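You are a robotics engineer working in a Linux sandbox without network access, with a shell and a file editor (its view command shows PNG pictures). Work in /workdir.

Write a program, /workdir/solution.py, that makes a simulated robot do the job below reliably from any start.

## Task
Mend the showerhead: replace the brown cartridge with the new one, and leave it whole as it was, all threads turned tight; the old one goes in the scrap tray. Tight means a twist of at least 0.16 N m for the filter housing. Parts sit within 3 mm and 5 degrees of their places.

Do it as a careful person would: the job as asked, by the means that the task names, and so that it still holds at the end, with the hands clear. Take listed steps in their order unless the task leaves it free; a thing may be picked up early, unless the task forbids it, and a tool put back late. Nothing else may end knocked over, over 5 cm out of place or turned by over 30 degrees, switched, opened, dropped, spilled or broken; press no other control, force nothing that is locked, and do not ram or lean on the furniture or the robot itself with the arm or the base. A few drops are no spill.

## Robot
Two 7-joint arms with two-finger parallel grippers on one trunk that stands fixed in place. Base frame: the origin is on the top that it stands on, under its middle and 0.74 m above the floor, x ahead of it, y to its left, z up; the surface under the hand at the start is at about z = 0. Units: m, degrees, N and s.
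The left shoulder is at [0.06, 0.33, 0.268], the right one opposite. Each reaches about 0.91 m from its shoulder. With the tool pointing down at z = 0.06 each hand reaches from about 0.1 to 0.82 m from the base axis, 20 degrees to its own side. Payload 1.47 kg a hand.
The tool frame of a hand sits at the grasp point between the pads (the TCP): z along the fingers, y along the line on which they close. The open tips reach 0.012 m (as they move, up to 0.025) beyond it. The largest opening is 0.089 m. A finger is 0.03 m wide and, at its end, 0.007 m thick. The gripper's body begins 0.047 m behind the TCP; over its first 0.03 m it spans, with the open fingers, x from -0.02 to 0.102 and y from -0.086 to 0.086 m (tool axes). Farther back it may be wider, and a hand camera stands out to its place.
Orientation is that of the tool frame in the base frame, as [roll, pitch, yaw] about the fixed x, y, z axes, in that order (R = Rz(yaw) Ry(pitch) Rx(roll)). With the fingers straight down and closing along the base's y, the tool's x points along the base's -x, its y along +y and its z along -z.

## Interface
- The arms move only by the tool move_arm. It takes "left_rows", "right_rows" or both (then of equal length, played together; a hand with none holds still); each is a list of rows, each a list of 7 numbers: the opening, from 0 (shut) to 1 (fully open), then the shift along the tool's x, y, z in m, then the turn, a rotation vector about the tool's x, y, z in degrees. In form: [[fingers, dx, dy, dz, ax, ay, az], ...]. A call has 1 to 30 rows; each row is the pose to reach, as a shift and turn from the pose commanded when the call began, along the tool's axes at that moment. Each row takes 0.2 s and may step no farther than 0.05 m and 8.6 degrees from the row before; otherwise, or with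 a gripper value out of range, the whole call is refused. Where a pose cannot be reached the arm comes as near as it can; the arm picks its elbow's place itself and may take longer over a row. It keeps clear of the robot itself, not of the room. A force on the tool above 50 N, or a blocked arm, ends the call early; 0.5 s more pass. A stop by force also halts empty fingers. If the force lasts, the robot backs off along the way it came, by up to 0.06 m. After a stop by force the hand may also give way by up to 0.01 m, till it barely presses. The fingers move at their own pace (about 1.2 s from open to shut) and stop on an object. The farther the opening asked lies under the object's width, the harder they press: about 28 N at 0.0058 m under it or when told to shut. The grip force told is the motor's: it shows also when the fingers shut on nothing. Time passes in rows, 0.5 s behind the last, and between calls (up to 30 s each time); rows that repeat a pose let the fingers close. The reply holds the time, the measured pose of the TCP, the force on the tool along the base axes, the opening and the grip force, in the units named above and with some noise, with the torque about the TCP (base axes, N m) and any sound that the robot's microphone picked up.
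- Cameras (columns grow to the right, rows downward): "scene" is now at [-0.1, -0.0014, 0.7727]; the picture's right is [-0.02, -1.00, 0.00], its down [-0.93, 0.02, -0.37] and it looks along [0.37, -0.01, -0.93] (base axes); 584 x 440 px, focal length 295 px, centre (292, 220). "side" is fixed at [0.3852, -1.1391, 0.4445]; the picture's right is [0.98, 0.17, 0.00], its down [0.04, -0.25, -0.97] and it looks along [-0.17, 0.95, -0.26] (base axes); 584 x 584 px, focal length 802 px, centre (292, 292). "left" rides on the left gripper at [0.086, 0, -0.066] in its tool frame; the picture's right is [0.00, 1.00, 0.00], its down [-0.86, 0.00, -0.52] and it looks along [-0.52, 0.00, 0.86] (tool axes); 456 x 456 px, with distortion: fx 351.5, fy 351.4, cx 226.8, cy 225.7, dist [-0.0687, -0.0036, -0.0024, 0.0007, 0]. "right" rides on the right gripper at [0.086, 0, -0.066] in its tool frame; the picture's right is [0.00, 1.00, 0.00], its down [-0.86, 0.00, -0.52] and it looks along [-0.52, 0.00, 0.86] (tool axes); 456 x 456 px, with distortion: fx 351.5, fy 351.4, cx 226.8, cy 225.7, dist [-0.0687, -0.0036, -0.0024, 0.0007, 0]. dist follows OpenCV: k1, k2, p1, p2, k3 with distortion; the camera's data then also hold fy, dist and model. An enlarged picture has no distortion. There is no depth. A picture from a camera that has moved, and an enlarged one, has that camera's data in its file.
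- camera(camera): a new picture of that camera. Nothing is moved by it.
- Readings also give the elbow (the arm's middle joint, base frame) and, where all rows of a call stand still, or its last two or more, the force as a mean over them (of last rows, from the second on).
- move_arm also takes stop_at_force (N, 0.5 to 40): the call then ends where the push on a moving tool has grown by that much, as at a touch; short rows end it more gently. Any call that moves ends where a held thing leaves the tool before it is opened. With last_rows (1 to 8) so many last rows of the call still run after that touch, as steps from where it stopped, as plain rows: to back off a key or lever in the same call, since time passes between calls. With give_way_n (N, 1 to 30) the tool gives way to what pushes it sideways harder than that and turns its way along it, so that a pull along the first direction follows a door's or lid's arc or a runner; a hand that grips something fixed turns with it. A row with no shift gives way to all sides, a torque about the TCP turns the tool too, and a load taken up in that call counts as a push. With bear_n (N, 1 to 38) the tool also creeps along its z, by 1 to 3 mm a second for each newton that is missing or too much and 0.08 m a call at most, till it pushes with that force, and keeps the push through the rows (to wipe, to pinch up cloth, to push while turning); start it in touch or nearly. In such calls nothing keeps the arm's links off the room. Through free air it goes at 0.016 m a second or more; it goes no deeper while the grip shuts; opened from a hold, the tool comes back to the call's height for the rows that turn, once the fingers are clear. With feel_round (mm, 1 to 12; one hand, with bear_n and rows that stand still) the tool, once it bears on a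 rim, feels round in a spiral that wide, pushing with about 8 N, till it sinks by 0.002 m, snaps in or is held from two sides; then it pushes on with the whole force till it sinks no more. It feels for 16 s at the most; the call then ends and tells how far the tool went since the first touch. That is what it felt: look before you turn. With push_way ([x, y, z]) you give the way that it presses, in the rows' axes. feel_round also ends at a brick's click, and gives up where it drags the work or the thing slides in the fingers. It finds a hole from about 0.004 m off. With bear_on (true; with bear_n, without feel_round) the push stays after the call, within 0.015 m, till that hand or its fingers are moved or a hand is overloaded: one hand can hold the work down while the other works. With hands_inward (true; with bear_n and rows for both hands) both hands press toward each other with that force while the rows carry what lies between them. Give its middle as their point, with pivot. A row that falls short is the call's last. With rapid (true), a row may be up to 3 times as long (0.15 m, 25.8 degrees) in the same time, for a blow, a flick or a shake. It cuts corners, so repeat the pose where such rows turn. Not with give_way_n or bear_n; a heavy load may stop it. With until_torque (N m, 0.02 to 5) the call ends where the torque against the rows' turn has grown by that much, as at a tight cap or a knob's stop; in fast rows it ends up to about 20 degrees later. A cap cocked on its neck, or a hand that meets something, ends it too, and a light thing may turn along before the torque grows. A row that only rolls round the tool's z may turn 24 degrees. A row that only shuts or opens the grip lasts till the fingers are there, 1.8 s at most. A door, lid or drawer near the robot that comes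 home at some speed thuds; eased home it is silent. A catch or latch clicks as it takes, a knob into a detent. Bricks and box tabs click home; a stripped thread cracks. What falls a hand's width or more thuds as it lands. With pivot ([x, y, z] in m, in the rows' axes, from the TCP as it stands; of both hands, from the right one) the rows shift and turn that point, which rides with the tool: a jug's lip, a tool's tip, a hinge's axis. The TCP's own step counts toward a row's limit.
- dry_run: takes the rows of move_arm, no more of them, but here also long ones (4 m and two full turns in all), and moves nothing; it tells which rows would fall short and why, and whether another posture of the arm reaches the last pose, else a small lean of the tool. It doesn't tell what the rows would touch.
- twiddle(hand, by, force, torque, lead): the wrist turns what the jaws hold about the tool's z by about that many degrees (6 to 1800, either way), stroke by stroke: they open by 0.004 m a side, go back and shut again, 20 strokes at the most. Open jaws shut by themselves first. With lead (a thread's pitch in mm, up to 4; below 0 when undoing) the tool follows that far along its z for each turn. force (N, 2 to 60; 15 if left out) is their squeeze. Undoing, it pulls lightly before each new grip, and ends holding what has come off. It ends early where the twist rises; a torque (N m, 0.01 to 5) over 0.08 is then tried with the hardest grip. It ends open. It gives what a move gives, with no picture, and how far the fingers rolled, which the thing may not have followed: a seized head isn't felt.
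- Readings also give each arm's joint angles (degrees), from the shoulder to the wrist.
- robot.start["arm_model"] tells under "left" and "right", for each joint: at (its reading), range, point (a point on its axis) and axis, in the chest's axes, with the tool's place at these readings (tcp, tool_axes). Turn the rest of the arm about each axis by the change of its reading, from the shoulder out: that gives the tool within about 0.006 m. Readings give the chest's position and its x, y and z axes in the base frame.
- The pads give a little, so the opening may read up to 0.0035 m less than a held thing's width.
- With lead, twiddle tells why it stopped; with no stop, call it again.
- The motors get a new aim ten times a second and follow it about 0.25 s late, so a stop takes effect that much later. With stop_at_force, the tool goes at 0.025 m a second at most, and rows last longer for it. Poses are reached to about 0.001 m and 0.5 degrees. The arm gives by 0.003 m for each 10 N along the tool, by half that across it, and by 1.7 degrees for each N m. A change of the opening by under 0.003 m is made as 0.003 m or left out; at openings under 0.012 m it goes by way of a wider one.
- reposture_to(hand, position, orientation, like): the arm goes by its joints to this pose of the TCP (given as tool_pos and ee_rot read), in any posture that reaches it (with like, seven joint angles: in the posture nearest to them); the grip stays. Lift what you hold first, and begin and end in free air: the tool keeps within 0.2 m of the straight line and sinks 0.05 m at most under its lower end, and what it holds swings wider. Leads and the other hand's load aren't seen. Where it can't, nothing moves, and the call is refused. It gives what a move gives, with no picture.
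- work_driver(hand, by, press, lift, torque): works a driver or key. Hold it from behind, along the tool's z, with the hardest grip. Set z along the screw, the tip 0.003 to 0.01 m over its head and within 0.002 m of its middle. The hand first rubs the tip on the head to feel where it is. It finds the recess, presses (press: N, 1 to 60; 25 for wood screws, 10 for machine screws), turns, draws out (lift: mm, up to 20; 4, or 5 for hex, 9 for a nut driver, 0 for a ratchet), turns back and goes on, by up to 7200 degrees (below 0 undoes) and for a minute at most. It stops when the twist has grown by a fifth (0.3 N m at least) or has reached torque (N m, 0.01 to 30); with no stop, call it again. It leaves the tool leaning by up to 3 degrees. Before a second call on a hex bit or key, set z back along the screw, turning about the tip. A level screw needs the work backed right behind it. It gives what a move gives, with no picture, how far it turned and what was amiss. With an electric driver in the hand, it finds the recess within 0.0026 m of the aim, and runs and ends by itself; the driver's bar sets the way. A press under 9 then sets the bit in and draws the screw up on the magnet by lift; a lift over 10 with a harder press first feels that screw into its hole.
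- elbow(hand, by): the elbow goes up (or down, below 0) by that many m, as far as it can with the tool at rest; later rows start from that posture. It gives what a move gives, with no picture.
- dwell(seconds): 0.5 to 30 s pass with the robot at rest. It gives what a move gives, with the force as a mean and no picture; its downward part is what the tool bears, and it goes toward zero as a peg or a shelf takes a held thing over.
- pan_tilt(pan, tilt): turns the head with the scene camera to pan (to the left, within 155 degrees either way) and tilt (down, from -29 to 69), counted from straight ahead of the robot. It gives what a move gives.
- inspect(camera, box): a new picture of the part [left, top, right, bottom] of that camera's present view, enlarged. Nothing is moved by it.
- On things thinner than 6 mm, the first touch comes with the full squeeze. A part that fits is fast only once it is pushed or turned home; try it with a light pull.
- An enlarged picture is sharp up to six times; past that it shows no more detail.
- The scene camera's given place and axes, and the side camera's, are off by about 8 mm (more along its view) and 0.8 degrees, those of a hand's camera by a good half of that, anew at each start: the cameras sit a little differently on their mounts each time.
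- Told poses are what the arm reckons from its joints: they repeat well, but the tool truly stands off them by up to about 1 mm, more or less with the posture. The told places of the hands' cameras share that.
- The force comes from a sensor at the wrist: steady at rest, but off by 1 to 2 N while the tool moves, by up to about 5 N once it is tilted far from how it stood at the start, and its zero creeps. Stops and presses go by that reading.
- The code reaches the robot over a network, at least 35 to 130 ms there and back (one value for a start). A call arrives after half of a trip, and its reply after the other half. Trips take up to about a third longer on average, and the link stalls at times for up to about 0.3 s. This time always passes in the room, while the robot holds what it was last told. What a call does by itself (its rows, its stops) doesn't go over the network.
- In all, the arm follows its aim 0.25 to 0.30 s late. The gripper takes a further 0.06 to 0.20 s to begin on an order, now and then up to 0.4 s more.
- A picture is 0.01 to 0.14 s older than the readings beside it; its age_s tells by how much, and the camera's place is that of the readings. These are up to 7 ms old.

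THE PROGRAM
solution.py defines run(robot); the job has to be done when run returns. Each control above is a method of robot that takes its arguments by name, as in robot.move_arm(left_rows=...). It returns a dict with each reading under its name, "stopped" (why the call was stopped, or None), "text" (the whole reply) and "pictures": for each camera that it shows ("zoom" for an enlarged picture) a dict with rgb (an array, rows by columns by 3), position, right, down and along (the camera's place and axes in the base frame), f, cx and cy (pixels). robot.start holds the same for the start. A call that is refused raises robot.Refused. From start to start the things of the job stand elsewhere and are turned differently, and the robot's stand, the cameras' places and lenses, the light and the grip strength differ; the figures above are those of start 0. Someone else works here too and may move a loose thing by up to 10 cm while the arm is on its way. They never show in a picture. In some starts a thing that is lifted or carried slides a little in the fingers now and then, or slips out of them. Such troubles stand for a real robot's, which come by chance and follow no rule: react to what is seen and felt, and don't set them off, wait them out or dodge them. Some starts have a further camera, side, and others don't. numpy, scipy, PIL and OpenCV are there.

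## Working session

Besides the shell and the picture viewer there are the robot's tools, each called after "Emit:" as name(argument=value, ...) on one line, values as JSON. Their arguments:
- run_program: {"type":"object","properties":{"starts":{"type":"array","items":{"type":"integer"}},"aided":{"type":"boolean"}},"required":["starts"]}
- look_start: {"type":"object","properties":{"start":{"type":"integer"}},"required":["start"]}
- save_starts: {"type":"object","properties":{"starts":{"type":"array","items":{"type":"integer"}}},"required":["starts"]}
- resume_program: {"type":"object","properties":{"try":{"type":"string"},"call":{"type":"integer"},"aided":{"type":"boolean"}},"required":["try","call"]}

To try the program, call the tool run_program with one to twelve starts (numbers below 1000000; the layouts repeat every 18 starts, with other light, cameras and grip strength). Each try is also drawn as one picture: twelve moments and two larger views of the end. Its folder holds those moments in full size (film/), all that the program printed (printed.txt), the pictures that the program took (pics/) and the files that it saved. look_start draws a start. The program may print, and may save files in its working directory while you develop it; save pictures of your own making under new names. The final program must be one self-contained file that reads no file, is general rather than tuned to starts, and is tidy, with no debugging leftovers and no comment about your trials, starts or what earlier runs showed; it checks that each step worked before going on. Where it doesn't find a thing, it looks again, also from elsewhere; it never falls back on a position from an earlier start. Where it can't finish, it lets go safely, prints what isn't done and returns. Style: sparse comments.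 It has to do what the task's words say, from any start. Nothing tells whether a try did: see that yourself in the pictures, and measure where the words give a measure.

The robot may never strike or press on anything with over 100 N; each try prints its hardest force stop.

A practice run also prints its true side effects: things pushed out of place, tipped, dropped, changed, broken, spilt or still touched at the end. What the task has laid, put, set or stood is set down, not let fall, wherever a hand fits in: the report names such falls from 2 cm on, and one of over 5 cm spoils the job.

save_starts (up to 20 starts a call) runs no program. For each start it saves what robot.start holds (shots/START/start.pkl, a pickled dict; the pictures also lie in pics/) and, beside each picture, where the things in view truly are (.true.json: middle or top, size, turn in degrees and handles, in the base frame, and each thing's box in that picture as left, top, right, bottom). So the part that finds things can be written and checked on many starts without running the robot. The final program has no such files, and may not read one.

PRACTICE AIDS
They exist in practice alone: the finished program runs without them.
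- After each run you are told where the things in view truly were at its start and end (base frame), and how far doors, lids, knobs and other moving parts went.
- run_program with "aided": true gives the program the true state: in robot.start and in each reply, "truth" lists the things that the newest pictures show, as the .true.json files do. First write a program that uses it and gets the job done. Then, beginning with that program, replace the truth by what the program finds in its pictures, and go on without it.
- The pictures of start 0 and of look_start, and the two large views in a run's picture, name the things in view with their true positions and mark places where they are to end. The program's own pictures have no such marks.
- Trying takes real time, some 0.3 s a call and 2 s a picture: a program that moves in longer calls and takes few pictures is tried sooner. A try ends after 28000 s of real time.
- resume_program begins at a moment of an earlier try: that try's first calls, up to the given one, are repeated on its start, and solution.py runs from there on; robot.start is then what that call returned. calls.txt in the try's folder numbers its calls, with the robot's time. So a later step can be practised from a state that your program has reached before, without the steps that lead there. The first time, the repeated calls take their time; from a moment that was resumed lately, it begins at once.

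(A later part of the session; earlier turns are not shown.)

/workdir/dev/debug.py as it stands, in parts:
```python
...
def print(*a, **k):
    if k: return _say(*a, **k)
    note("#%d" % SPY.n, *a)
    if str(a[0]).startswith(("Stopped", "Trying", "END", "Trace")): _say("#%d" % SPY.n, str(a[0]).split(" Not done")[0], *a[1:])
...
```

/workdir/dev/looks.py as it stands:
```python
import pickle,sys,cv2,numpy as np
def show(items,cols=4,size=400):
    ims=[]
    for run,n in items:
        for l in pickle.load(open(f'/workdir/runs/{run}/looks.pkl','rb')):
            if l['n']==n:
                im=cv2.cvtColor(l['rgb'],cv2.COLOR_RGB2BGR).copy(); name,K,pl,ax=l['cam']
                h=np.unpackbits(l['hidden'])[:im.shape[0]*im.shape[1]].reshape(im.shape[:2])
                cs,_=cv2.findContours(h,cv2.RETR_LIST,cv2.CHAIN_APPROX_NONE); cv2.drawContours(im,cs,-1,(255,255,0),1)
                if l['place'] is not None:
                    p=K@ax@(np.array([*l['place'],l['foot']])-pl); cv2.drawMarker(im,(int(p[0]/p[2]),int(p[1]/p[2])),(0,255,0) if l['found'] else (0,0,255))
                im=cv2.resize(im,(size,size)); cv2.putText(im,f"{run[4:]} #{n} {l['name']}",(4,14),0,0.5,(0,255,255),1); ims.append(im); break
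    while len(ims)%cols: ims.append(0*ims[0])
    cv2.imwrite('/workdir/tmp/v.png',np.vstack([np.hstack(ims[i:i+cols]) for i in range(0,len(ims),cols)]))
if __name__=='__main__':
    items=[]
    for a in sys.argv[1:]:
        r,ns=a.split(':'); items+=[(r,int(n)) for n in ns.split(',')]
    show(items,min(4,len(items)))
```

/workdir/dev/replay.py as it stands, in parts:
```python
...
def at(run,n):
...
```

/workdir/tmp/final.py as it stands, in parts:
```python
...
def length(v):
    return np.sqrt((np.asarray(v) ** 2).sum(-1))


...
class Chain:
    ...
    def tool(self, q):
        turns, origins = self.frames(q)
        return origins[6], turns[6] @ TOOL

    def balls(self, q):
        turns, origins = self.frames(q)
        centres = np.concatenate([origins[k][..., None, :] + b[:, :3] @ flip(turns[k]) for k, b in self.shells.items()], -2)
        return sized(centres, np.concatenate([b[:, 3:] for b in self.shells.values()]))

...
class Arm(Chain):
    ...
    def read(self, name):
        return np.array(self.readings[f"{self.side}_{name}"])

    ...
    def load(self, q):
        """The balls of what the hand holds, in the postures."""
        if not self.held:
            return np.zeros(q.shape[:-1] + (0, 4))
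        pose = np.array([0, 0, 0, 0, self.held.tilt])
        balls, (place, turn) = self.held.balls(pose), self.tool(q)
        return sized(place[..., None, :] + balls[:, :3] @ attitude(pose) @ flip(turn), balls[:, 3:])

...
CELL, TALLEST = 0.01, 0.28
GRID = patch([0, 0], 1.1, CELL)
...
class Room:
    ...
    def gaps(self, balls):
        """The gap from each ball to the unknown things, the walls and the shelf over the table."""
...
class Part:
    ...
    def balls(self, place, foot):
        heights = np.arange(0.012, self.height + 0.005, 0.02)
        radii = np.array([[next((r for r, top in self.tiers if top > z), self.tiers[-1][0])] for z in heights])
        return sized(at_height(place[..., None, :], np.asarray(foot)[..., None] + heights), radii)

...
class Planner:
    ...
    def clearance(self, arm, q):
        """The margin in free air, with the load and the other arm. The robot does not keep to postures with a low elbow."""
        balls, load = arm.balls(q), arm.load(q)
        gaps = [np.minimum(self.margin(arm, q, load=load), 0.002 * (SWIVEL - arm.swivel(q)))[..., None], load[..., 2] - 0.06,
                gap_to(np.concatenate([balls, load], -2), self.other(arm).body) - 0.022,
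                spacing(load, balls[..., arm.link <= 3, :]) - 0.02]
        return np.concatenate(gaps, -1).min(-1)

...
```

```bash
cd /workdir && cat src/f_job.py; cat dev/mk.sh; cat dev/replay.py
```

```text
# ---------------------------------------------------------------- the job

PITCH, THREAD, TIGHT = 0.003, 1150, 0.26


class Job(Bench):
    def __init__(self, robot):
        super().__init__(robot)
        self.pulling = Grasp(self.old, 0.0605, PULL_TILT, 0.006)
        self.home = self.bench = self.top = None

    def steps(self):
        return [
            ("find the parts", lambda: self.survey([self.head, self.tray, self.new])),
            ("take off the filter housing", lambda: self.take_off(self.housing, self.unscrew, None)),
            ("take off the strainer and the vitamin cartridge", lambda: self.bring(self.vitamin, None)),
            ("put the brown cartridge in the scrap tray", lambda: self.take_off(self.old, self.pull_out, self.tray)),
            ("put in the new cartridge", lambda: self.bring(self.new, self.head)),
            ("press the new cartridge home", lambda: self.persist(self.press_home)),
            ("put back the vitamin cartridge and the strainer", self.put_on_vitamin),
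            ("put on the filter housing", lambda: self.bring(self.housing, self.head)),
            ("screw the filter housing tight", lambda: self.persist(self.screw_on)),
            ("stand the showerhead in its place", self.put_back),
        ]

    def make_room(self):
        """Move the showerhead if the two hands cannot work on it where it stands."""
        head, planner = self.head, self.planner
        if self.bench is not None and length(head.place - self.bench) < 0.015:
            return
        found, best = head.place, (0, None, None)
        grasps = planner.grasps(head)
        planner.reserve(cheapest(ways for _, ways in planner.grasps(self.new)))
        spots = planner.spots(head, lambda places: 2 * length(places - found), *([arm] for arm in self.arms))
        for tried, spot in enumerate(itertools.chain([found], itertools.islice(spots, 40))):
            if best[0] > 0.015 - 0.0005 * tried:
                break
            head.stand(spot)
            pair = planner.pincer(self.pulling)
            turn = pair and planner.turning(spot)
            head.stand(found)
            worth = min(pair[0].ease[0], turn.ease[0], turn.span / 6000) + 0.008 * (tried == 0) if turn else 0
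            if tried and worth > best[0]:
                move = planner.direct(grasps, spot)
                worth = min(worth, move.ease[0] + 0.004) if move else 0
            if worth > best[0]:
                best = worth, spot, pair
        _, self.bench, pair = best
        if not pair:
            raise Trouble("there is no place where both hands can work")
        planner.reserve(*pair)
        if self.bench is not found:
            self.home = found if self.home is None else self.home
            self.bring(head, self.bench)
        planner.reserve(*pair, planner.transfer(self.new, planner.grasps(self.new), head))

    def put_back(self):
        if self.home is not None and length(self.head.place - self.home) > 0.025:
            self.bring(self.head, self.home)

    def over_housing(self):
        """Bring a hand round the housing. Gives it, with the two yaws between which it can turn."""
        head, planner = self.head, self.planner
        way = self.approach(head, lambda: planner.turning(head.place), lambda _, here: planner.stroke([here], head.place))
        arm = way.arm
        self.close_in(arm, head, lambda: pose_at(head.place, 0.16, arm.pose[3]))
        arm.grip(0.074)
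        if not arm.level(0.101, step=0.005, stop_at_force=6):
            raise Trouble("the hand met something at the filter housing")
        return arm, arm.pose[3], arm.pose[3] + way.span

    def regrip(self, arm, yaw, palm=0.0):
        """Open, roll to the yaw and take the housing again; with palm, bear down on its top first and give its height."""
        arm.grip(0.072)
        arm.go(pose_at(self.head.place, 0.101, arm.pose[3]))
        arm.shift(yaw=yaw - arm.pose[3], turn=20)
        arm.tare()
        top = arm.land(0.084, palm) + PALM if palm else None
        if abs(arm.grip(0) - self.housing.width) > 0.004 or palm and top < 0:
            raise Trouble("the fingers missed the filter housing")
        return top

    def unscrew(self):
        """The palm presses the loose head on the table while the thread is broken free; after that it turns lightly."""
        self.make_room()
        arm, first, last = self.over_housing()
        self.regrip(arm, min(first + 90, last))
        for press in (20, 28, 35, 35):
            top = self.regrip(arm, first, press)
            self.top = self.top or top
            arm.shift(yaw=min(last - first, 50), turn=4)
            loose = abs(arm.twist) < 0.17
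            arm.bear(2, 0)
            if loose:
                break
        else:
            raise Trouble("the filter housing would not come loose")
        for _ in range(math.ceil((THREAD - (top - self.top) / PITCH * 360) / (last - first))):
            self.regrip(arm, first)
            arm.shift(yaw=last - first, turn=15)
        self.release(arm)

    def take_off(self, part, loosen, where):
        for _ in range(3):
            self.persist(loosen)
            with suppress(Stuck):
                return self.bring(part, where)
        raise Trouble(f"the {part.name} does not come off")

    def pincer(self):
        """Bring one hand over the brown cartridge and the other to face it. Gives the first, and the way of the second."""
        planner, head = self.planner, self.head
        pair = planner.pincer(self.pulling)
        if not pair:
            by_housing = head.hold, head.width
            self.bench, head.hold, head.width = None, COLLAR, self.old.width
            try:
                self.make_room()
            finally:
                head.hold, head.width = by_housing
            raise Trouble("the two hands could not get at the brown cartridge")
        fork, pull = pair
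        for arm in self.arms:
            arm.grip(OPENING)
        for way, other in ((pull, fork), (fork, pull)) * 2:
            planner.begin(way, together=other.begun)
            if other.begun:
                if not self.sight(pull.arm, head):
                    raise Trouble("the spray head has moved")
                fork = planner.fork(planner.here(fork.arm), head.place)
                if fork and planner.descend(planner.here(pull.arm), self.pulling):
                    return pull.arm, fork
                break
        planner.shunned += [way.trail[0, 0] for way in pair]
        raise Trouble("the two hands did not get to the brown cartridge")

    def pull_out(self):
        """One hand's fingers lie on the disc and hold it down while the other hand pulls."""
        if self.old.base is not self.head:
            return
        puller, fork = self.persist(self.pincer)
        holder, (away, slant, down) = fork.arm, fork.stops[0]
        grasp = self.pulling.pose(self.head.place, self.old.seat, puller.pose[3])
        holder.grip(0.07)
        puller.grip(0.06)
        holder.reach(slant)
        try:
            if not holder.go(down + [0, 0, 0.008, 0, 0], step=0.005, stop_at_force=6) or holder.land(down[2], 7, 0.008) < 0:
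                raise Trouble("the fingers did not come to lie on the disc")
            puller.reach(grasp + [0, 0, 0.03, 0, 0])
            self.take(puller, self.pulling, grasp)
            puller.shift(z=0.017, step=0.002)
            if puller.force[2] > -10:
                # It stays where it is in its socket, which allows a deeper grasp.
                deeper = Grasp(self.old, self.pulling.hold + grasp[2] - puller.place[2], PULL_TILT, self.pulling.back)
                puller.held = None
                puller.grip(0.06)
                self.take(puller, deeper, grasp)
            if not puller.level(grasp[2] + 0.05, step=0.004) or puller.force[2] < -2.6:
                raise Trouble("the brown cartridge did not come out")
            self.old.stand(None)
            puller.reach(grasp + [0, 0, 0.065, 0, 0])
        finally:
            if self.old.base:
                self.release(puller)
            holder.level(max(down[2] + 0.008, holder.pose[2]))
            holder.go(slant)
            holder.go(away)
        self.planner.reserve()

    def press_home(self):
        """Push on the cartridge with the shut fingertips; their height tells whether it is seated."""
        head, planner, seated = self.head, self.planner, self.new.seat + self.new.height + TIPS

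        def plan(options):
            return cheapest(ways.to(pose_at(head.place, seated, ways.yaw), [head.place]) for ways in options)

        arm = self.approach(head, lambda: plan(planner.starts(arm, pose_at(head.place, HOVER, YAWS)) for arm in self.arms),
                            lambda _, here: plan([here])).arm
        arm.grip(0)
        arm.reach(pose_at(head.place, 0.15, arm.pose[3]))
        home = any(abs(arm.land(seated, force) - seated) < 0.002 for force in (16, 28, 38))
        arm.shift(z=0.025)
        self.release(arm)
        if not home:
            raise Trouble("the new cartridge is not seated")

    def put_on_vitamin(self):
        self.bring(self.vitamin, self.head)
        arm = min(self.arms, key=lambda arm: length(arm.place[:2] - self.head.place))
        if self.vitamin.hub(self.look(arm.side), self.head.place) < 0.5:
            raise Trouble("the strainer does not show on top")

    def screw_on(self):
        """Run the housing down lightly, then tighten it with the palm pressing the head on the table."""
        arm, first, last = self.over_housing()
        for _ in range(math.ceil((THREAD + 500) / (last - first))):
            self.regrip(arm, last)
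            arm.bear(7, 0.09)
            if not arm.shift(z=-PITCH * (last - first) / 360, yaw=first - last, until_torque=0.1):
                break
        for _ in range(4):
            top = self.regrip(arm, last, 18)
            twist, tight = 0.0, False
            while not tight and arm.pose[3] > max(first, last - 60):
                arm.shift(yaw=-1.5)
                tight, twist = min(twist, arm.twist) >= TIGHT, arm.twist
            arm.bear(2, 0)
            if tight:
                break
        self.release(arm)
        if not tight or top > self.top + 0.002:
            raise Trouble("the filter housing is not screwed home")

    def leave(self):
        """Stand whatever is still held on the table, and take the hands clear."""
        self.recover()
        for arm in self.arms:
            if arm.held:
                with suppress(Trouble):
                    self.deliver(arm, None)
            if arm.held:
                with suppress(Trouble):
                    arm.land(arm.held.hold, 3, 0.02)
                self.release(arm)
            if self.planner:
                self.rise(arm, 0.28)


def run(robot):
    job = Job(robot)
    steps = job.steps()
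    for index, (_, step) in enumerate(steps):
        try:
            step()
        except Trouble as trouble:
            print(f"Stopped: {trouble}. Not done: {'; '.join(name for name, _ in steps[index:])}.")
            break
    with suppress(Trouble):
        job.leave()
#!/bin/bash
cd /workdir; cat src/*.py > tmp/final.py; if [ "$1" = final ]; then cp tmp/final.py solution.py; else cat tmp/final.py dev/debug.py $1 > solution.py; fi; python -m py_compile solution.py; python -m pyflakes tmp/final.py 2>/dev/null; wc -l tmp/final.py
"""a Job in the state of a run's call, on the kinematic robot: job=at('044_start45',154)"""
import sys; _a=sys.argv; sys.argv=['x']; sys.path.insert(0,'/workdir/dev')
exec(open('/workdir/dev/sim.py').read().split("if __name__")[0].replace("    if r is None: pickle.dump","    if 0: pickle.dump")); sys.argv=_a
def at(run,n):
    trail,rv,model=pickle.load(open(f'/workdir/runs/{run}/trail.pkl','rb'))
    st=dict(fake.world(g,0)[0]); st['arm_model']=model; seen={}
    for k,l,r,tr in trail:
        if k>n: break
        rd={'left_joint angles':l,'right_joint angles':r}; seen.update(tr)
    job=Job(Kin(st,rd)); job.call('dwell')
    for a in job.arms: a.tare()
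    job.room=Room.__new__(Room); vars(job.room).update(rv); job.room.clear()
    for p in job.parts:
        t=seen.get(p.name)
        if t:
            c=np.array(t['centre'][:2]); on=p is not job.head and length(c-seen['spray head']['centre'][:2])<0.01
            p.stand(job.head if on else job.tray if p is job.old and length(c-seen['scrap tray']['centre'][:2])<0.03 else c)
    job.planner=Planner(job.arms,job.room,job.parts); job.planner.chart(); return job
```

```bash
cd /workdir && head -c 5000 runs/045_start113/log.txt; ls runs/045_start113; sed -n 1,30p runs/045_start113/calls.txt
```

```text
  #12 move_arm ['the right forearm leant on something, up to 53 N', 'hardest press of base, trunk or arm so far: 50 N', 'stops so far: 1', 'stopped in row 2 (right hand): the arm was blocked (forearm on something outside); the commanded pose is now the measured one']
#12 route left 2 0.0s
  #13 reposture_to ['the right forearm leant on something, up to 18 N', 'hardest press of base, trunk or arm so far: 50 N', 'stops so far: 1']
  #14 reposture_to ['the right forearm leant on something, up to 17 N', 'hardest press of base, trunk or arm so far: 50 N', 'stops so far: 1']
  #15 reposture_to ['the right forearm leant on something, up to 18 N', 'hardest press of base, trunk or arm so far: 50 N', 'stops so far: 1']
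#16 route left 2 0.0s
  #17 reposture_to ['the right forearm leant on something, up to 19 N', 'hardest press of base, trunk or arm so far: 50 N', 'stops so far: 1']
  #18 reposture_to ['the right forearm leant on something, up to 14 N', 'hardest press of base, trunk or arm so far: 50 N', 'stops so far: 1']
#19 route left 3 0.2s
  #20 reposture_to ['the right forearm leant on something, up to 19 N', 'hardest press of base, trunk or arm so far: 50 N', 'stops so far: 1']
  #21 reposture_to ['the right forearm leant on something, up to 22 N', 'hardest press of base, trunk or arm so far: 50 N', 'stops so far: 1']
  #22 reposture_to ['the right forearm leant on something, up to 19 N', 'hardest press of base, trunk or arm so far: 50 N', 'stops so far: 1']
#23 route left 2 0.0s
  #24 reposture_to ['the right forearm leant on something, up to 17 N', 'hardest press of base, trunk or arm so far: 50 N', 'stops so far: 1']
#25 route left 3 0.0s
  #26 reposture_to ['the right forearm leant on something, up to 18 N', 'hardest press of base, trunk or arm so far: 50 N', 'stops so far: 1']
  #27 reposture_to ['the right forearm leant on something, up to 24 N', 'hardest press of base, trunk or arm so far: 50 N', 'stops so far: 1']
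  #28 reposture_to ['the right forearm leant on something, up to 23 N', 'hardest press of base, trunk or arm so far: 50 N', 'stops so far: 1']
#29 route left 3 0.3s
  #30 reposture_to ['the right forearm leant on something, up to 21 N', 'hardest press of base, trunk or arm so far: 50 N', 'stops so far: 1']
  #31 reposture_to ['the right forearm leant on something, up to 23 N', 'hardest press of base, trunk or arm so far: 50 N', 'stops so far: 1']
  #32 reposture_to ['the right forearm leant on something, up to 22 N', 'hardest press of base, trunk or arm so far: 50 N', 'stops so far: 1']
  #33 reposture_to ['the right forearm leant on something, up to 12 N', 'hardest press of base, trunk or arm so far: 50 N', 'stops so far: 1']
#34 route left 2 0.0s
  #35 reposture_to ['the right forearm leant on something, up to 17 N', 'hardest press of base, trunk or arm so far: 50 N', 'stops so far: 1']
  #36 reposture_to ['the right forearm leant on something, up to 17 N', 'hardest press of base, trunk or arm so far: 50 N', 'stops so far: 1']
#37 locate spray head left [0.0482 0.1672] err [-0.8 -4.8] z 0.470 0
#37 locate scrap tray left [0.29  0.364] err [ 0. -4.] z 0.470 None
#37 locate new cartridge left [0.1516 0.0166] err [-2.4 -3.4] z 0.470 0
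#37 transfer new cartridge ('right', array([-0.08,  0.13]), 'tilt', 15, 'swing', 'ease 0.010', array([152., 152., 152.]), array([0.19  , 0.0435, 0.19  ])) 11.0s
#37 bench None [0.0482 0.1672] 14.9s
  #38 move_arm ['the right forearm leant on something, up to 17 N', 'hardest press of base, trunk or arm so far: 50 N', 'stops so far: 1']
#38 route left 3 0.1s
  #39 reposture_to ['the right forearm leant on something, up to 17 N', 'hardest press of base, trunk or arm so far: 50 N', 'stops so far: 1']
  #40 reposture_to ['the right forearm leant on something, up to 14 N', 'hardest press of base, trunk or arm so far: 50 N', 'stops so far: 1']
  #41 reposture_to ['the right forearm leant on something, up to 13 N', 'hardest press of base, trunk or arm so far: 50 N', 'stops so far: 1']
  #42 reposture_to ['the right forearm leant on something, up to 17 N', 'hardest press of base, trunk or arm so far: 50 N', 'stops so far: 1']
  #43 reposture_to ['the right forearm leant on something, up to 22 N', 'hardest press of base, trunk or arm so far: 50 N', 'stops so far: 1']
#43 route right 2 0.0s
  #44 reposture_to ['the right forearm leant on something, up to 5 N', 'hardest press of base, trunk or arm so far: 50 N', 'stops so far: 1']
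  #45 reposture_to ['hardest press of base, trunk or arm so far: 50 N', 'stops so far: 2', 'stopped (left hand): the arm was blocked (arm near the other arm); the commanded pose is now the measured one']
#45 Trying again: the right arm was stopped: stopped (left hand): the arm was blocked (arm near the other arm); the commanded pose is now the measured one.
  #46 move_arm ['hardest press of base, trunk or arm so far: 50 N', 'stops so far: 2']
  #47 move_arm ['hardest press of base, trunk or arm so far: 50 N', 'stops so far: 2']
  #48 move_arm ['hardecalls.txt
film
film.png
log.txt
looks.pkl
pics
printed.txt
solution.py
trail.pkl
1 1.6 s pan_tilt
2 1.7 s camera
3 3.7 s pan_tilt
4 3.9 s camera
5 8.5 s pan_tilt
6 8.7 s camera
7 10.7 s pan_tilt
8 10.8 s camera
9 12.9 s pan_tilt
10 13.0 s camera
11 16.1 s move_arm
12 17.4 s move_arm
13 19.8 s reposture_to
14 21.3 s reposture_to
15 22.8 s reposture_to
16 22.9 s camera
17 25.4 s reposture_to
18 26.7 s reposture_to
19 26.9 s camera
20 29.7 s reposture_to
21 31.2 s reposture_to
22 32.9 s reposture_to
23 33.0 s camera
24 35.5 s reposture_to
25 35.7 s camera
26 38.1 s reposture_to
27 39.5 s reposture_to
28 40.9 s reposture_to
29 41.1 s camera
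30 44.0 s reposture_to
```

```bash
cd /workdir && ls runs/045_start113/pics | head -20; ls runs/045_start113/film; cat dev/debug.py
```

```text
000_left.json
000_left.png
000_right.json
000_right.png
000_scene.json
000_scene.png
000_side.json
000_side.png
002_scene.json
002_scene.png
004_scene.json
004_scene.png
006_scene.json
006_scene.png
008_scene.json
008_scene.png
010_scene.json
010_scene.png
017_left.json
017_left.png
00_0s.png
01_20s.png
02_93s.png
03_130s.png
04_180s.png
05_248s.png
06_382s.png
07_530s.png
08_660s.png
09_774s.png
10_952s.png
11_1089s.png


# ---- practice only
import pickle, time, traceback
np.set_printoptions(precision=4, suppress=True, linewidth=170)
LOG = open("log.txt", "w")
def note(*a):
    print(*a, file=LOG, flush=True)
_say = print
NAMES = {"vitamin cartridge": "vitamin cartridge"}
def truth(rd, name):
    for t in rd.get("truth", []) or []:
        if t["name"] == name and ("centre" in t or name == "scrap tray"):
            return t
TRAIL, JOBS = [], []
class Spy:
    def __init__(s, robot):
        s.robot, s.n, s.start, s.Refused, s.rd = robot, 0, robot.start, robot.Refused, dict(robot.start)
    def __getattr__(s, name):
        def call(**k):
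            s.n += 1
            try:
                r = getattr(s.robot, name)(**k); s.rd.update(r)
            except s.Refused as e:
                note("#%d REFUSED" % s.n, name, str(e)[:80], k.get("hand"), "L", s.rd["left_joint angles"], "R", s.rd["right_joint angles"], "like", np.round(k.get("like", 0), 1).tolist()); raise
            TRAIL.append((s.n, s.rd["left_joint angles"], s.rd["right_joint angles"], {t["name"] + str(round(t["centre"][0], 1)) * (t["name"] == "pen pot"): t for t in r.get("truth") or [] if "centre" in t}))
            if name == "reposture_to":
                off = abs(np.array(r[k["hand"] + "_joint angles"]) - k["like"]).max()
                if off > 15: note("#%d OFF" % s.n, k["hand"], round(off), r[k["hand"] + "_joint angles"], np.round(k["like"]))
            extra = [l for l in r["text"].split("\n") if not l.startswith(("left_", "right_", "chest", "head pan", "time_s", "taken")) and "joints allow" not in l and l.strip()]
            extra = [e for e in extra if "changed by as much as was asked" not in e]
            if extra and name != "camera": note("  #%d" % s.n, name, [e[:230] for e in extra])
            return r
        return call
def wrap_method(cls, name, after):
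    f = getattr(cls, name)
    def g(self, *a, **k):
        t = time.process_time(); r = f(self, *a, **k); after(self, a, r, time.process_time() - t); return r
    setattr(cls, name, g)
def located(self, a, r, t):
    part = a[0]; tr = truth(SPY.rd, part.name)
    err = None if r is None or not tr else ((r - (tr.get("centre") or tr["top"])[:2]) * 1000).round(1)
    note("#%d locate" % SPY.n, part.name, a[1][-1].name, r, "err", err, "z %.3f" % a[1][-1].place[2], tr and tr.get("tilt"), *([] if part.fell is None else ["lie", part.lie, "%.1fs" % t]))
    if len(a[1]) < 4:
        v = a[1][-1]
        LOOKS.append(dict(n=SPY.n, name=part.name, foot=part.foot, found=r is not None, place=part.place if r is None else r, rgb=np.uint8(v.rgb.clip(0, 255)), hidden=np.packbits(v.hidden > 0.5), cam=(v.name, v.lens, v.place, v.axes),
                          tone=self.tones.get(v.name), truth=SPY.rd.get("truth"), arms={x.side: (x.pose, x.held and x.held.part.name) for x in self.arms}))
    for arm in self.arms:
        tr = arm.held and truth(SPY.rd, arm.held.part.name)
        if tr:
            d = np.array(tr["centre"]) - arm.place; c, s_ = heading(arm.pose[3])
            note("     held", arm.held.part.name, "back,side,z", (1000 * np.array([d[0] * c + d[1] * s_, d[1] * c - d[0] * s_, d[2]])).round(1), "tilt", tr.get("tilt"))
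LOOKS = []
wrap_method(Bench, "survey", lambda s, a, r, t: JOBS.append(s))
wrap_method(Bench, "find", located)
wrap_method(Arm, "land", lambda s, a, r, t: note("#%d land" % SPY.n, s.side, s.held and s.held.part.name, "z %.4f" % a[0], "d %.1f" % (1000 * (r - a[0])), s.force.round(1)))
TW = []
def shifted(s, a, r, t):
    if abs(s.twist) > 0.06 and s.read("finger_gap") < 0.06: note("#%d   twist %.2f yaw %.1f" % (SPY.n, s.twist, s.pose[3]), s.force.round(1))
wrap_method(Arm, "shift", shifted)
wrap_method(Job, "make_room", lambda s, a, r, t: note("#%d bench" % SPY.n, s.home, s.bench, "%.1fs" % t))
wrap_method(Planner, "transfer", lambda s, a, r, t: note("#%d transfer" % SPY.n, a[0].name, r and (r.arm.side, getattr(r.where, "name", r.where), "tilt", r.held.tilt, "swing" * bool(r.onward), "ease %.3f" % r.ease[0], r.stops[0, :, 3].round(), r.stops[0, :, 2]), "%.1fs" % t))
wrap_method(Planner, "route", lambda s, a, r, t: note("#%d route" % SPY.n, a[0].side, *((None, [x.q.round() for x in s.arms], np.round(a[1][0]), len(a[1])) if r is None else (len(r),)), "%.1fs" % t))
wrap_method(Planner, "begin", lambda s, a, r, t: note("#%d begin" % SPY.n, a[0].arm.side, a[0].arm.pose, "dq", abs(a[0].arm.q - a[0].trail[0, 0]).max().round(), "ease %.3f" % a[0].ease[0], getattr(a[0], "span", "")))
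def print(*a, **k):
    if k: return _say(*a, **k)
    note("#%d" % SPY.n, *a)
    if str(a[0]).startswith(("Stopped", "Trying", "END", "Trace")): _say("#%d" % SPY.n, str(a[0]).split(" Not done")[0], *a[1:])
_check = Arm.check_load
def check_load(arm):
    if arm.held and not arm.holds:
        name = arm.held.part.name
        note("#%d SLIP" % SPY.n, arm.side, name, "hand", arm.pose, "gap", arm.read("finger_gap"), "t", SPY.rd["time_s"])
        if "truth" in SPY.start:
            for cam in (arm.side, "scene"):
                SPY.camera(camera=cam)
                note("     ", cam, [(t["name"], t.get("centre"), t.get("tilt"), t.get("turn")) for t in SPY.rd["truth"] if t["name"] in (name, "strainer")])
    _check(arm)
Arm.check_load = check_load
_run = run
def run(robot):
    global SPY
    SPY = Spy(robot)
    try:
        _run(SPY)
    except Exception:
        print(traceback.format_exc()[-1500:])
    import resource
    note("peak MB", resource.getrusage(resource.RUSAGE_SELF).ru_maxrss // 1024, "cpu %.0f" % time.process_time())
    pickle.dump((TRAIL, JOBS and vars(JOBS[0].room) | dict(distance=None), robot.start['arm_model']), open('trail.pkl', 'wb'))
    LOG.close(); pickle.dump(LOOKS, open('looks.pkl', 'wb'))
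```

View /workdir/runs/045_start113/film/01_20s.png

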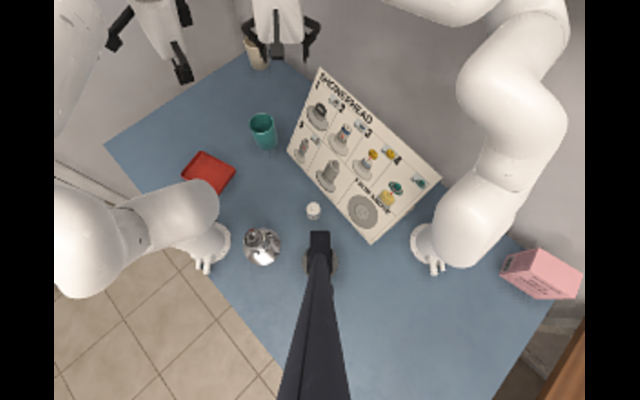

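```bash
cd /workdir/dev && cat > /workdir/tmp/r1.py <<'E'
exec(open('/workdir/dev/replay.py').read())
for n in (10,11,12,43,44,45):
    job=at('045_start113',n) if n==10 else job
    trail=pickle.load(open('/workdir/runs/045_start113/trail.pkl','rb'))[0]
    k,l,r,_=[t for t in trail if t[0]<=n][-1]
    a=job.arms[1]; q=np.array(r); b=a.balls(q); gaps=job.room.gaps(b); i=gaps.argmin()
    room=job.room
    back=(room.walls-b[:,:2]@room.normals.T)[:,1-room.front]
    print(n,q,a.tool(q)[0].round(3),'min gap',gaps.min().round(3),a.link[i],b[i].round(3),'back',back[i].round(3), 'clear',job.planner.clearance(a,q))
    for j in np.flatnonzero(gaps<0.03): print('     ',a.link[j],b[j].round(3),back[j].round(3),gaps[j].round(3))
print(room.normals,room.edges,room.front)
E
python /workdir/tmp/r1.py
```

```text
10 [  40.8   19.4    7.1   82.9   -2.4   77.8 -132. ] [0.455 0.086 0.284] min gap 0.0 6 [0.455 0.048 0.276 0.014] back 0.161 clear -0.009791947692632676
      3 [ 0.277 -0.229  0.561  0.045] 0.09 0.024
      3 [ 0.302 -0.203  0.579  0.045] 0.091 0.006
      3 [ 0.276 -0.172  0.58   0.045] 0.131 0.005
      3 [ 0.25  -0.142  0.58   0.045] 0.171 0.009
      4 [ 0.28  -0.109  0.571  0.044] 0.174 0.02
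      4 [ 0.307 -0.078  0.562  0.044] 0.176 0.029
      6 [0.455 0.046 0.3   0.014] 0.159 0.016
      6 [0.455 0.048 0.276 0.014] 0.161 0.0
11 [  40.8   19.5    7.1   82.8   -2.4   77.9 -132. ] [0.455 0.086 0.284] min gap 0.0 6 [0.455 0.048 0.276 0.014] back 0.161 clear -0.009869643278419972
      3 [ 0.277 -0.229  0.561  0.045] 0.09 0.024
      3 [ 0.303 -0.203  0.579  0.045] 0.091 0.006
      3 [ 0.276 -0.172  0.579  0.045] 0.131 0.006
      3 [ 0.25  -0.141  0.58   0.045] 0.171 0.009
      4 [ 0.28  -0.108  0.57   0.044] 0.174 0.02
      4 [ 0.308 -0.077  0.561  0.044] 0.176 0.029
      6 [0.455 0.046 0.3   0.014] 0.159 0.015
      6 [0.455 0.048 0.276 0.014] 0.161 0.0
12 [  40.8   20.     7.5   76.4   -2.5   84.  -132. ] [0.454 0.086 0.318] min gap -0.005 3 [ 0.274 -0.175  0.59   0.045] back 0.131 clear -0.014625740207694199
      3 [ 0.276 -0.23   0.567  0.045] 0.09 0.018
      3 [ 0.3   -0.205  0.588  0.045] 0.091 -0.003
      3 [ 0.274 -0.175  0.59   0.045] 0.131 -0.005
      3 [ 0.248 -0.144  0.591  0.045] 0.171 -0.0
      4 [ 0.278 -0.111  0.586  0.044] 0.174 0.006
      4 [ 0.306 -0.079  0.581  0.044] 0.176 0.011
      4 [ 0.334 -0.048  0.577  0.044] 0.178 0.016
      5 [0.455 0.087 0.58  0.04 ] 0.188 0.023
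      6 [0.454 0.048 0.31  0.014] 0.162 0.025
43 [  40.7   19.9    7.6   76.5   -2.5   83.9 -132.1] [0.454 0.086 0.319] min gap -0.005 3 [ 0.274 -0.175  0.59   0.045] back 0.131 clear -0.014880422644687202
      3 [ 0.276 -0.231  0.567  0.045] 0.09 0.018
      3 [ 0.3   -0.206  0.589  0.045] 0.091 -0.004
      3 [ 0.274 -0.175  0.59   0.045] 0.131 -0.005
      3 [ 0.247 -0.145  0.591  0.045] 0.171 -0.001
      4 [ 0.278 -0.111  0.586  0.044] 0.174 0.006
      4 [ 0.306 -0.08   0.582  0.044] 0.176 0.011
      4 [ 0.334 -0.048  0.577  0.044] 0.178 0.016
      5 [0.454 0.086 0.58  0.04 ] 0.188 0.023
      6 [0.454 0.048 0.311 0.014] 0.162 0.025
44 [  52.4   14.2   17.9   95.5   -3.4   71.1 -120.6] [0.259 0.177 0.255] min gap 0.016 3 [ 0.239 -0.144  0.575  0.045] back 0.178 clear 0.006439001479213629
      3 [ 0.225 -0.18   0.562  0.045] 0.163 0.025
      3 [ 0.239 -0.144  0.575  0.045] 0.178 0.016
45 [  52.3   12.2   25.3  100.1   -2.5   68.2 -117.8] [0.186 0.189 0.248] min gap 0.03 3 [ 0.206 -0.171  0.562  0.045] back 0.181 clear -0.023771194428205487
      3 [ 0.206 -0.171  0.562  0.045] 0.181 0.03
[[-0.7071  0.7071]
 [ 0.7071 -0.7071]
 [ 0.7071  0.7071]
 [-0.7071 -0.7071]] [0.2433 0.4484 0.802  0.5191] 0
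```

```bash
cd /workdir/dev && cat > /workdir/tmp/r1.py <<'E'
exec(open('/workdir/dev/replay.py').read())
job=at('045_start113',45)
trail=pickle.load(open('/workdir/runs/045_start113/trail.pkl','rb'))[0]
L,R=job.arms
for k,l,r,_ in trail:
    if 42<=k<=52:
        a,b=L.balls(np.array(l)),R.balls(np.array(r))
        g=length(a[:,None,:3]-b[:,:3])-a[:,None,3]-b[:,3]
        i,j=np.unravel_index(g.argmin(),g.shape)
        print(k,l,r,g.min().round(3),L.link[i],R.link[j],a[i].round(3),b[j].round(3))
E
python /workdir/tmp/r1.py; sed -n 43,50p ../runs/045_start113/calls.txt; grep -n "near the other" ../runs/*/log.txt | cut -c1-150 | head -20
```

```text
42 [124.0, -32.4, -112.9, 79.0, -12.0, 95.0, 59.8] [40.7, 19.9, 7.6, 76.5, -2.5, 83.9, -132.0] 0.188 6 6 [0.565 0.344 0.413 0.022] [0.454 0.153 0.379 0.014]
43 [147.7, -32.4, -133.7, 68.4, -8.1, 96.2, 61.9] [40.7, 19.9, 7.6, 76.5, -2.5, 83.9, -132.1] 0.166 6 6 [0.603 0.286 0.408 0.022] [0.454 0.153 0.379 0.014]
44 [147.5, -32.3, -133.6, 68.6, -8.1, 96.1, 61.9] [52.4, 14.2, 17.9, 95.5, -3.4, 71.1, -120.6] 0.126 1 6 [0.114 0.364 0.369 0.048] [0.247 0.242 0.315 0.014]
45 [147.6, -32.4, -133.6, 68.5, -8.1, 96.1, 61.9] [52.3, 12.2, 25.3, 100.1, -2.5, 68.2, -117.8] 0.077 1 6 [0.114 0.364 0.369 0.048] [0.171 0.252 0.31  0.014]
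46 [147.5, -32.4, -133.5, 68.5, -8.1, 96.1, 61.9] [51.7, 12.4, 24.3, 99.8, -2.7, 68.3, -117.8] 0.087 1 6 [0.114 0.365 0.369 0.048] [0.187 0.25  0.309 0.014]
47 [147.5, -32.4, -133.5, 68.5, -8.1, 96.1, 61.9] [51.7, 12.4, 24.3, 99.8, -2.7, 68.3, -117.8] 0.087 1 6 [0.114 0.365 0.369 0.048] [0.187 0.25  0.309 0.014]
48 [147.5, -32.4, -133.5, 68.5, -8.1, 96.1, 61.9] [51.7, 12.4, 24.3, 99.8, -2.7, 68.3, -117.8] 0.087 1 6 [0.114 0.365 0.369 0.048] [0.187 0.25  0.309 0.014]
49 [147.5, -32.3, -133.5, 68.6, -8.1, 96.1, 61.9] [52.4, 13.6, 24.2, 98.0, -4.2, 70.7, -116.7] 0.088 1 6 [0.114 0.364 0.369 0.048] [0.187 0.25  0.306 0.014]
50 [147.5, -32.3, -133.5, 68.6, -8.1, 96.1, 61.9] [52.4, 13.6, 24.2, 98.0, -4.2, 70.7, -116.8] 0.088 1 6 [0.114 0.364 0.369 0.048] [0.187 0.25  0.306 0.014]
51 [147.5, -32.3, -133.5, 68.6, -8.1, 96.1, 61.9] [70.0, 11.0, 23.8, 72.0, -19.0, 97.7, -103.1] 0.093 1 6 [0.114 0.364 0.369 0.048] [0.119 0.218 0.422 0.014]
52 [147.5, -32.3, -133.5, 68.6, -8.1, 96.1, 62.0] [77.8, 21.9, 35.3, 82.6, -18.6, 103.6, -96.0] 0.147 1 6 [0.02  0.393 0.268 0.05 ] [-0.07   0.206  0.307  0.014]
43 88.8 s reposture_to
44 90.0 s reposture_to
45 91.1 s reposture_to
46 92.2 s move_arm
47 93.0 s move_arm
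48 94.1 s move_arm
49 94.9 s move_arm
50 96.3 s move_arm
../runs/045_start113/log.txt:41:  #45 reposture_to ['hardest press of base, trunk or arm so far: 50 N', 'stops so far: 2', 'stopped (left hand): the a
../runs/045_start113/log.txt:42:#45 Trying again: the right arm was stopped: stopped (left hand): the arm was blocked (arm near the other arm); the co
```

```bash
cd /workdir && grep -v "route\|held" runs/045_start111/log.txt | tail -40 | cut -c1-220
```

```text
#135 transfer filter housing ('left', array([ 0.25, -0.26]), 'tilt', 0, '', 'ease 0.023', array([47., 47., 60., 72., 72., 72.]), array([0.1085, 0.176 , 0.176 , 0.176 , 0.055 , 0.19  ])) 0.0s
#153 land left filter housing z 0.0550 d -0.1 [ 0.1 -1.   2.7]
#159 locate filter housing left [ 0.2514 -0.2597] err [0.4 0.3] z 0.262 0
#159 transfer vitamin cartridge ('left', array([ 0.22, -0.17]), 'tilt', 0, '', 'ease 0.016', array([348., 348., 348., 342., 336., 336., 336.]), array([0.19  , 0.0985, 0.1195, 0.1195, 0.1195, 0.0265, 0.19  ])) 0.4s
#164 begin left [  0.1093  -0.1507   0.1897 -11.9007   0.1   ] dq 3.0 ease 0.016 None
#165 locate spray head left [ 0.1088 -0.1498] err [-0.2  0.2] z 0.262 0
#169 locate spray head left [ 0.1082 -0.1496] err [-0.8  0.4] z 0.211 0
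#172 transfer vitamin cartridge ('left', array([ 0.22, -0.17]), 'tilt', 0, '', 'ease 0.016', array([-12., -12., -18., -24., -24., -24.]), array([0.0985, 0.1195, 0.1195, 0.1195, 0.0265, 0.19  ])) 0.1s
#187 land left vitamin cartridge z 0.0265 d -0.1 [-0.2 -0.2  4. ]
#194 locate vitamin cartridge left [ 0.2202 -0.1691] err [-0.8  0.9] z 0.262 0
#201 begin left [   0.1026   -0.152     0.1901 -156.1259   15.    ] dq 2.0 ease 0.028 None
#207 begin right [ 0.1903 -0.113   0.1599 24.     45.    ] dq 3.0 ease 0.028 None
#208 locate spray head left [ 0.1108 -0.149 ] err [1.8 1. ] z 0.236 0
#218 land right None z 0.0425 d -0.5 [-0.5 -0.5  7.9]
#231 transfer brown cartridge ('left', 'scrap tray', 'tilt', 15.0, 'swing', 'ease 0.031', array([-156., -156.]), array([0.1497, 0.19  ])) 0.4s
#239 begin left [  0.2157   0.0439   0.1901 -60.1257  14.9   ] dq 2.0 ease 0.031 None
#240 locate scrap tray left [0.21  0.054] err [-1.  3.] z 0.236 None
#246 land left brown cartridge z 0.0495 d -0.4 [-0.3 -0.9  3.4]
#251 locate brown cartridge left [0.2116 0.0526] err [0.6 0.6] z 0.237 0
#251 transfer new cartridge ('right', 'spray head', 'tilt', 0, 'swing', 'ease 0.019', array([132., 132., 132.]), array([0.19 , 0.042, 0.19 ])) 1.5s
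#266 begin right [  0.2557  -0.4052   0.1904 131.8     -0.    ] dq 1.0 ease 0.019 None
#267 locate new cartridge right [ 0.2534 -0.4032] err [-0.6 -0.2] z 0.248 0
#269 locate new cartridge right None err None z 0.140 0
#276 locate new cartridge right [ 0.322  -0.3858] err [1.  0.2] z 0.474 0
#276 Trying again: the new cartridge has moved.
#280 transfer new cartridge None 0.0s
#280 Trying again: no hand can get at the new cartridge.
#284 transfer new cartridge None 0.0s
#284 Trying again: no hand can get at the new cartridge.
#288 transfer new cartridge None 0.0s
#288 Trying again: no hand can get at the new cartridge.
#292 transfer new cartridge None 0.0s
#292 Trying again: no hand can get at the new cartridge.
#296 transfer new cartridge None 0.0s
#296 Trying again: no hand can get at the new cartridge.
#300 transfer new cartridge None 0.0s
#300 Trying again: no hand can get at the new cartridge.
#304 transfer new cartridge None 0.0s
#304 Stopped: no hand can get at the new cartridge. Not done: put in the new cartridge; press the new cartridge home; put back the vitamin cartridge and the strainer; put on the filter housing; screw the filter housing t
peak MB 271 cpu 43
```

```bash
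cd /workdir/dev && cat > /workdir/tmp/r1.py <<'E'
exec(open('/workdir/dev/replay.py').read())
job=at('045_start111',280)
room=job.room
print(job.new.place)
img=np.uint8(np.clip(room.height/0.28,0,1)*255)
img=cv2.applyColorMap(img,cv2.COLORMAP_JET)
def px(p): return (int((1.1-p[1])/CELL*4),int((1.1-p[0])/CELL*4))
img=cv2.resize(img[::-1,::-1],None,fx=4,fy=4,interpolation=cv2.INTER_NEAREST)
for p in job.parts:
    if p.place is not None: cv2.circle(img,px(p.place),int(p.radius*400),(255,255,255),1)
cv2.imwrite('/workdir/tmp/v.png',img[200:600,300:800].repeat(2,0).repeat(2,1))
i=((job.new.place-GRID[0,0])/CELL).round().astype(int)
print((room.height[i[0]-8:i[0]+12,i[1]-10:i[1]+11]*100).astype(int)[::-1,::-1])
E
python /workdir/tmp/r1.py; cd /workdir; python dev/looks.py 045_start111:267,276; cp tmp/v.png tmp/v2.png; cd dev; python /workdir/tmp/r1.py >/dev/null
```

```text
[ 0.321 -0.386]
[[28 28 28 28 28 28 28 28 28 28 28 28 28 28 28 26 22 18 15  0  0]
 [28 28 28 28 28 28 28 28 28 28 28 28 28 28 28 24 20 16 13  0  0]
 [28 28 28 28 28 28 28 28 28 28 28 28 28 28 26 22 18 14 11  0  0]
 [28 28 28 28 28 28 28 28 28 28 28 28 28 27 24 20 16 12  8  0  0]
 [20 21 22 23 23 24 25 26 26 28 28 28 28 25 22 18 14 10  6  0  0]
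 [13 14 15 16 16 17 18 19 19 28 26 22 22 22 20 16 12  8  0  0  0]
 [ 6  7  8  9  9 10 11 12 13 28 26 16 16 16 16 14 10  6  0  0  0]
 [ 0  0  0  1  2  3  3  5  6 27 26  9  9  9 10 10  7  4  0  0  0]
 [ 0  0  0  0  0  0  0  0  0  0  0  0  0  1  2  4  4  1  0  0  0]
 [ 0  0  0  0  0  0  0  0  0  0  0  0  0  0  0  0  0  0  0  0  0]
 [ 0  0  0  0  0  0  0  0  0  0  0  0  0  0  0  0  0  0  0  0  0]
 [ 0  0  0  0  0  0  0  0  0  0  0  0  0  0  0  0  0  0  0  0  0]
 [ 0  0  0  0  0  0  0  0  0  0  0  0  0  0  0  0  0  0  0  0  0]
 [ 0  0  0  0  0  0  0  0  0  0  0  0  0  0  0  0  0  0  0  0  0]
 [ 0  0  0  0  0  0  0  0  0  0  0  0  0  0  0  0  0  0  0  0  0]
 [ 0  0  0  0  0  0  0  0  0  0  0  0  0  0  0  0  0  0  0  0  0]
 [ 0  0  0  0  0  0  0  0  0  0  0  0  0  0  0  0  0  0  0  0  0]
 [ 0  0  0  0  0  0  0  0  0  0  0  0  0  0  0  0  0  0  0  0  0]
 [ 0  0  0  0  0  0  0  0  0  0  0  0  0  0  0  0  0  0  0  0  0]
 [ 0  0  0  0  0  0  0  0  0  0  0  0  0  0  0  0  0  0  0  0  0]]
```

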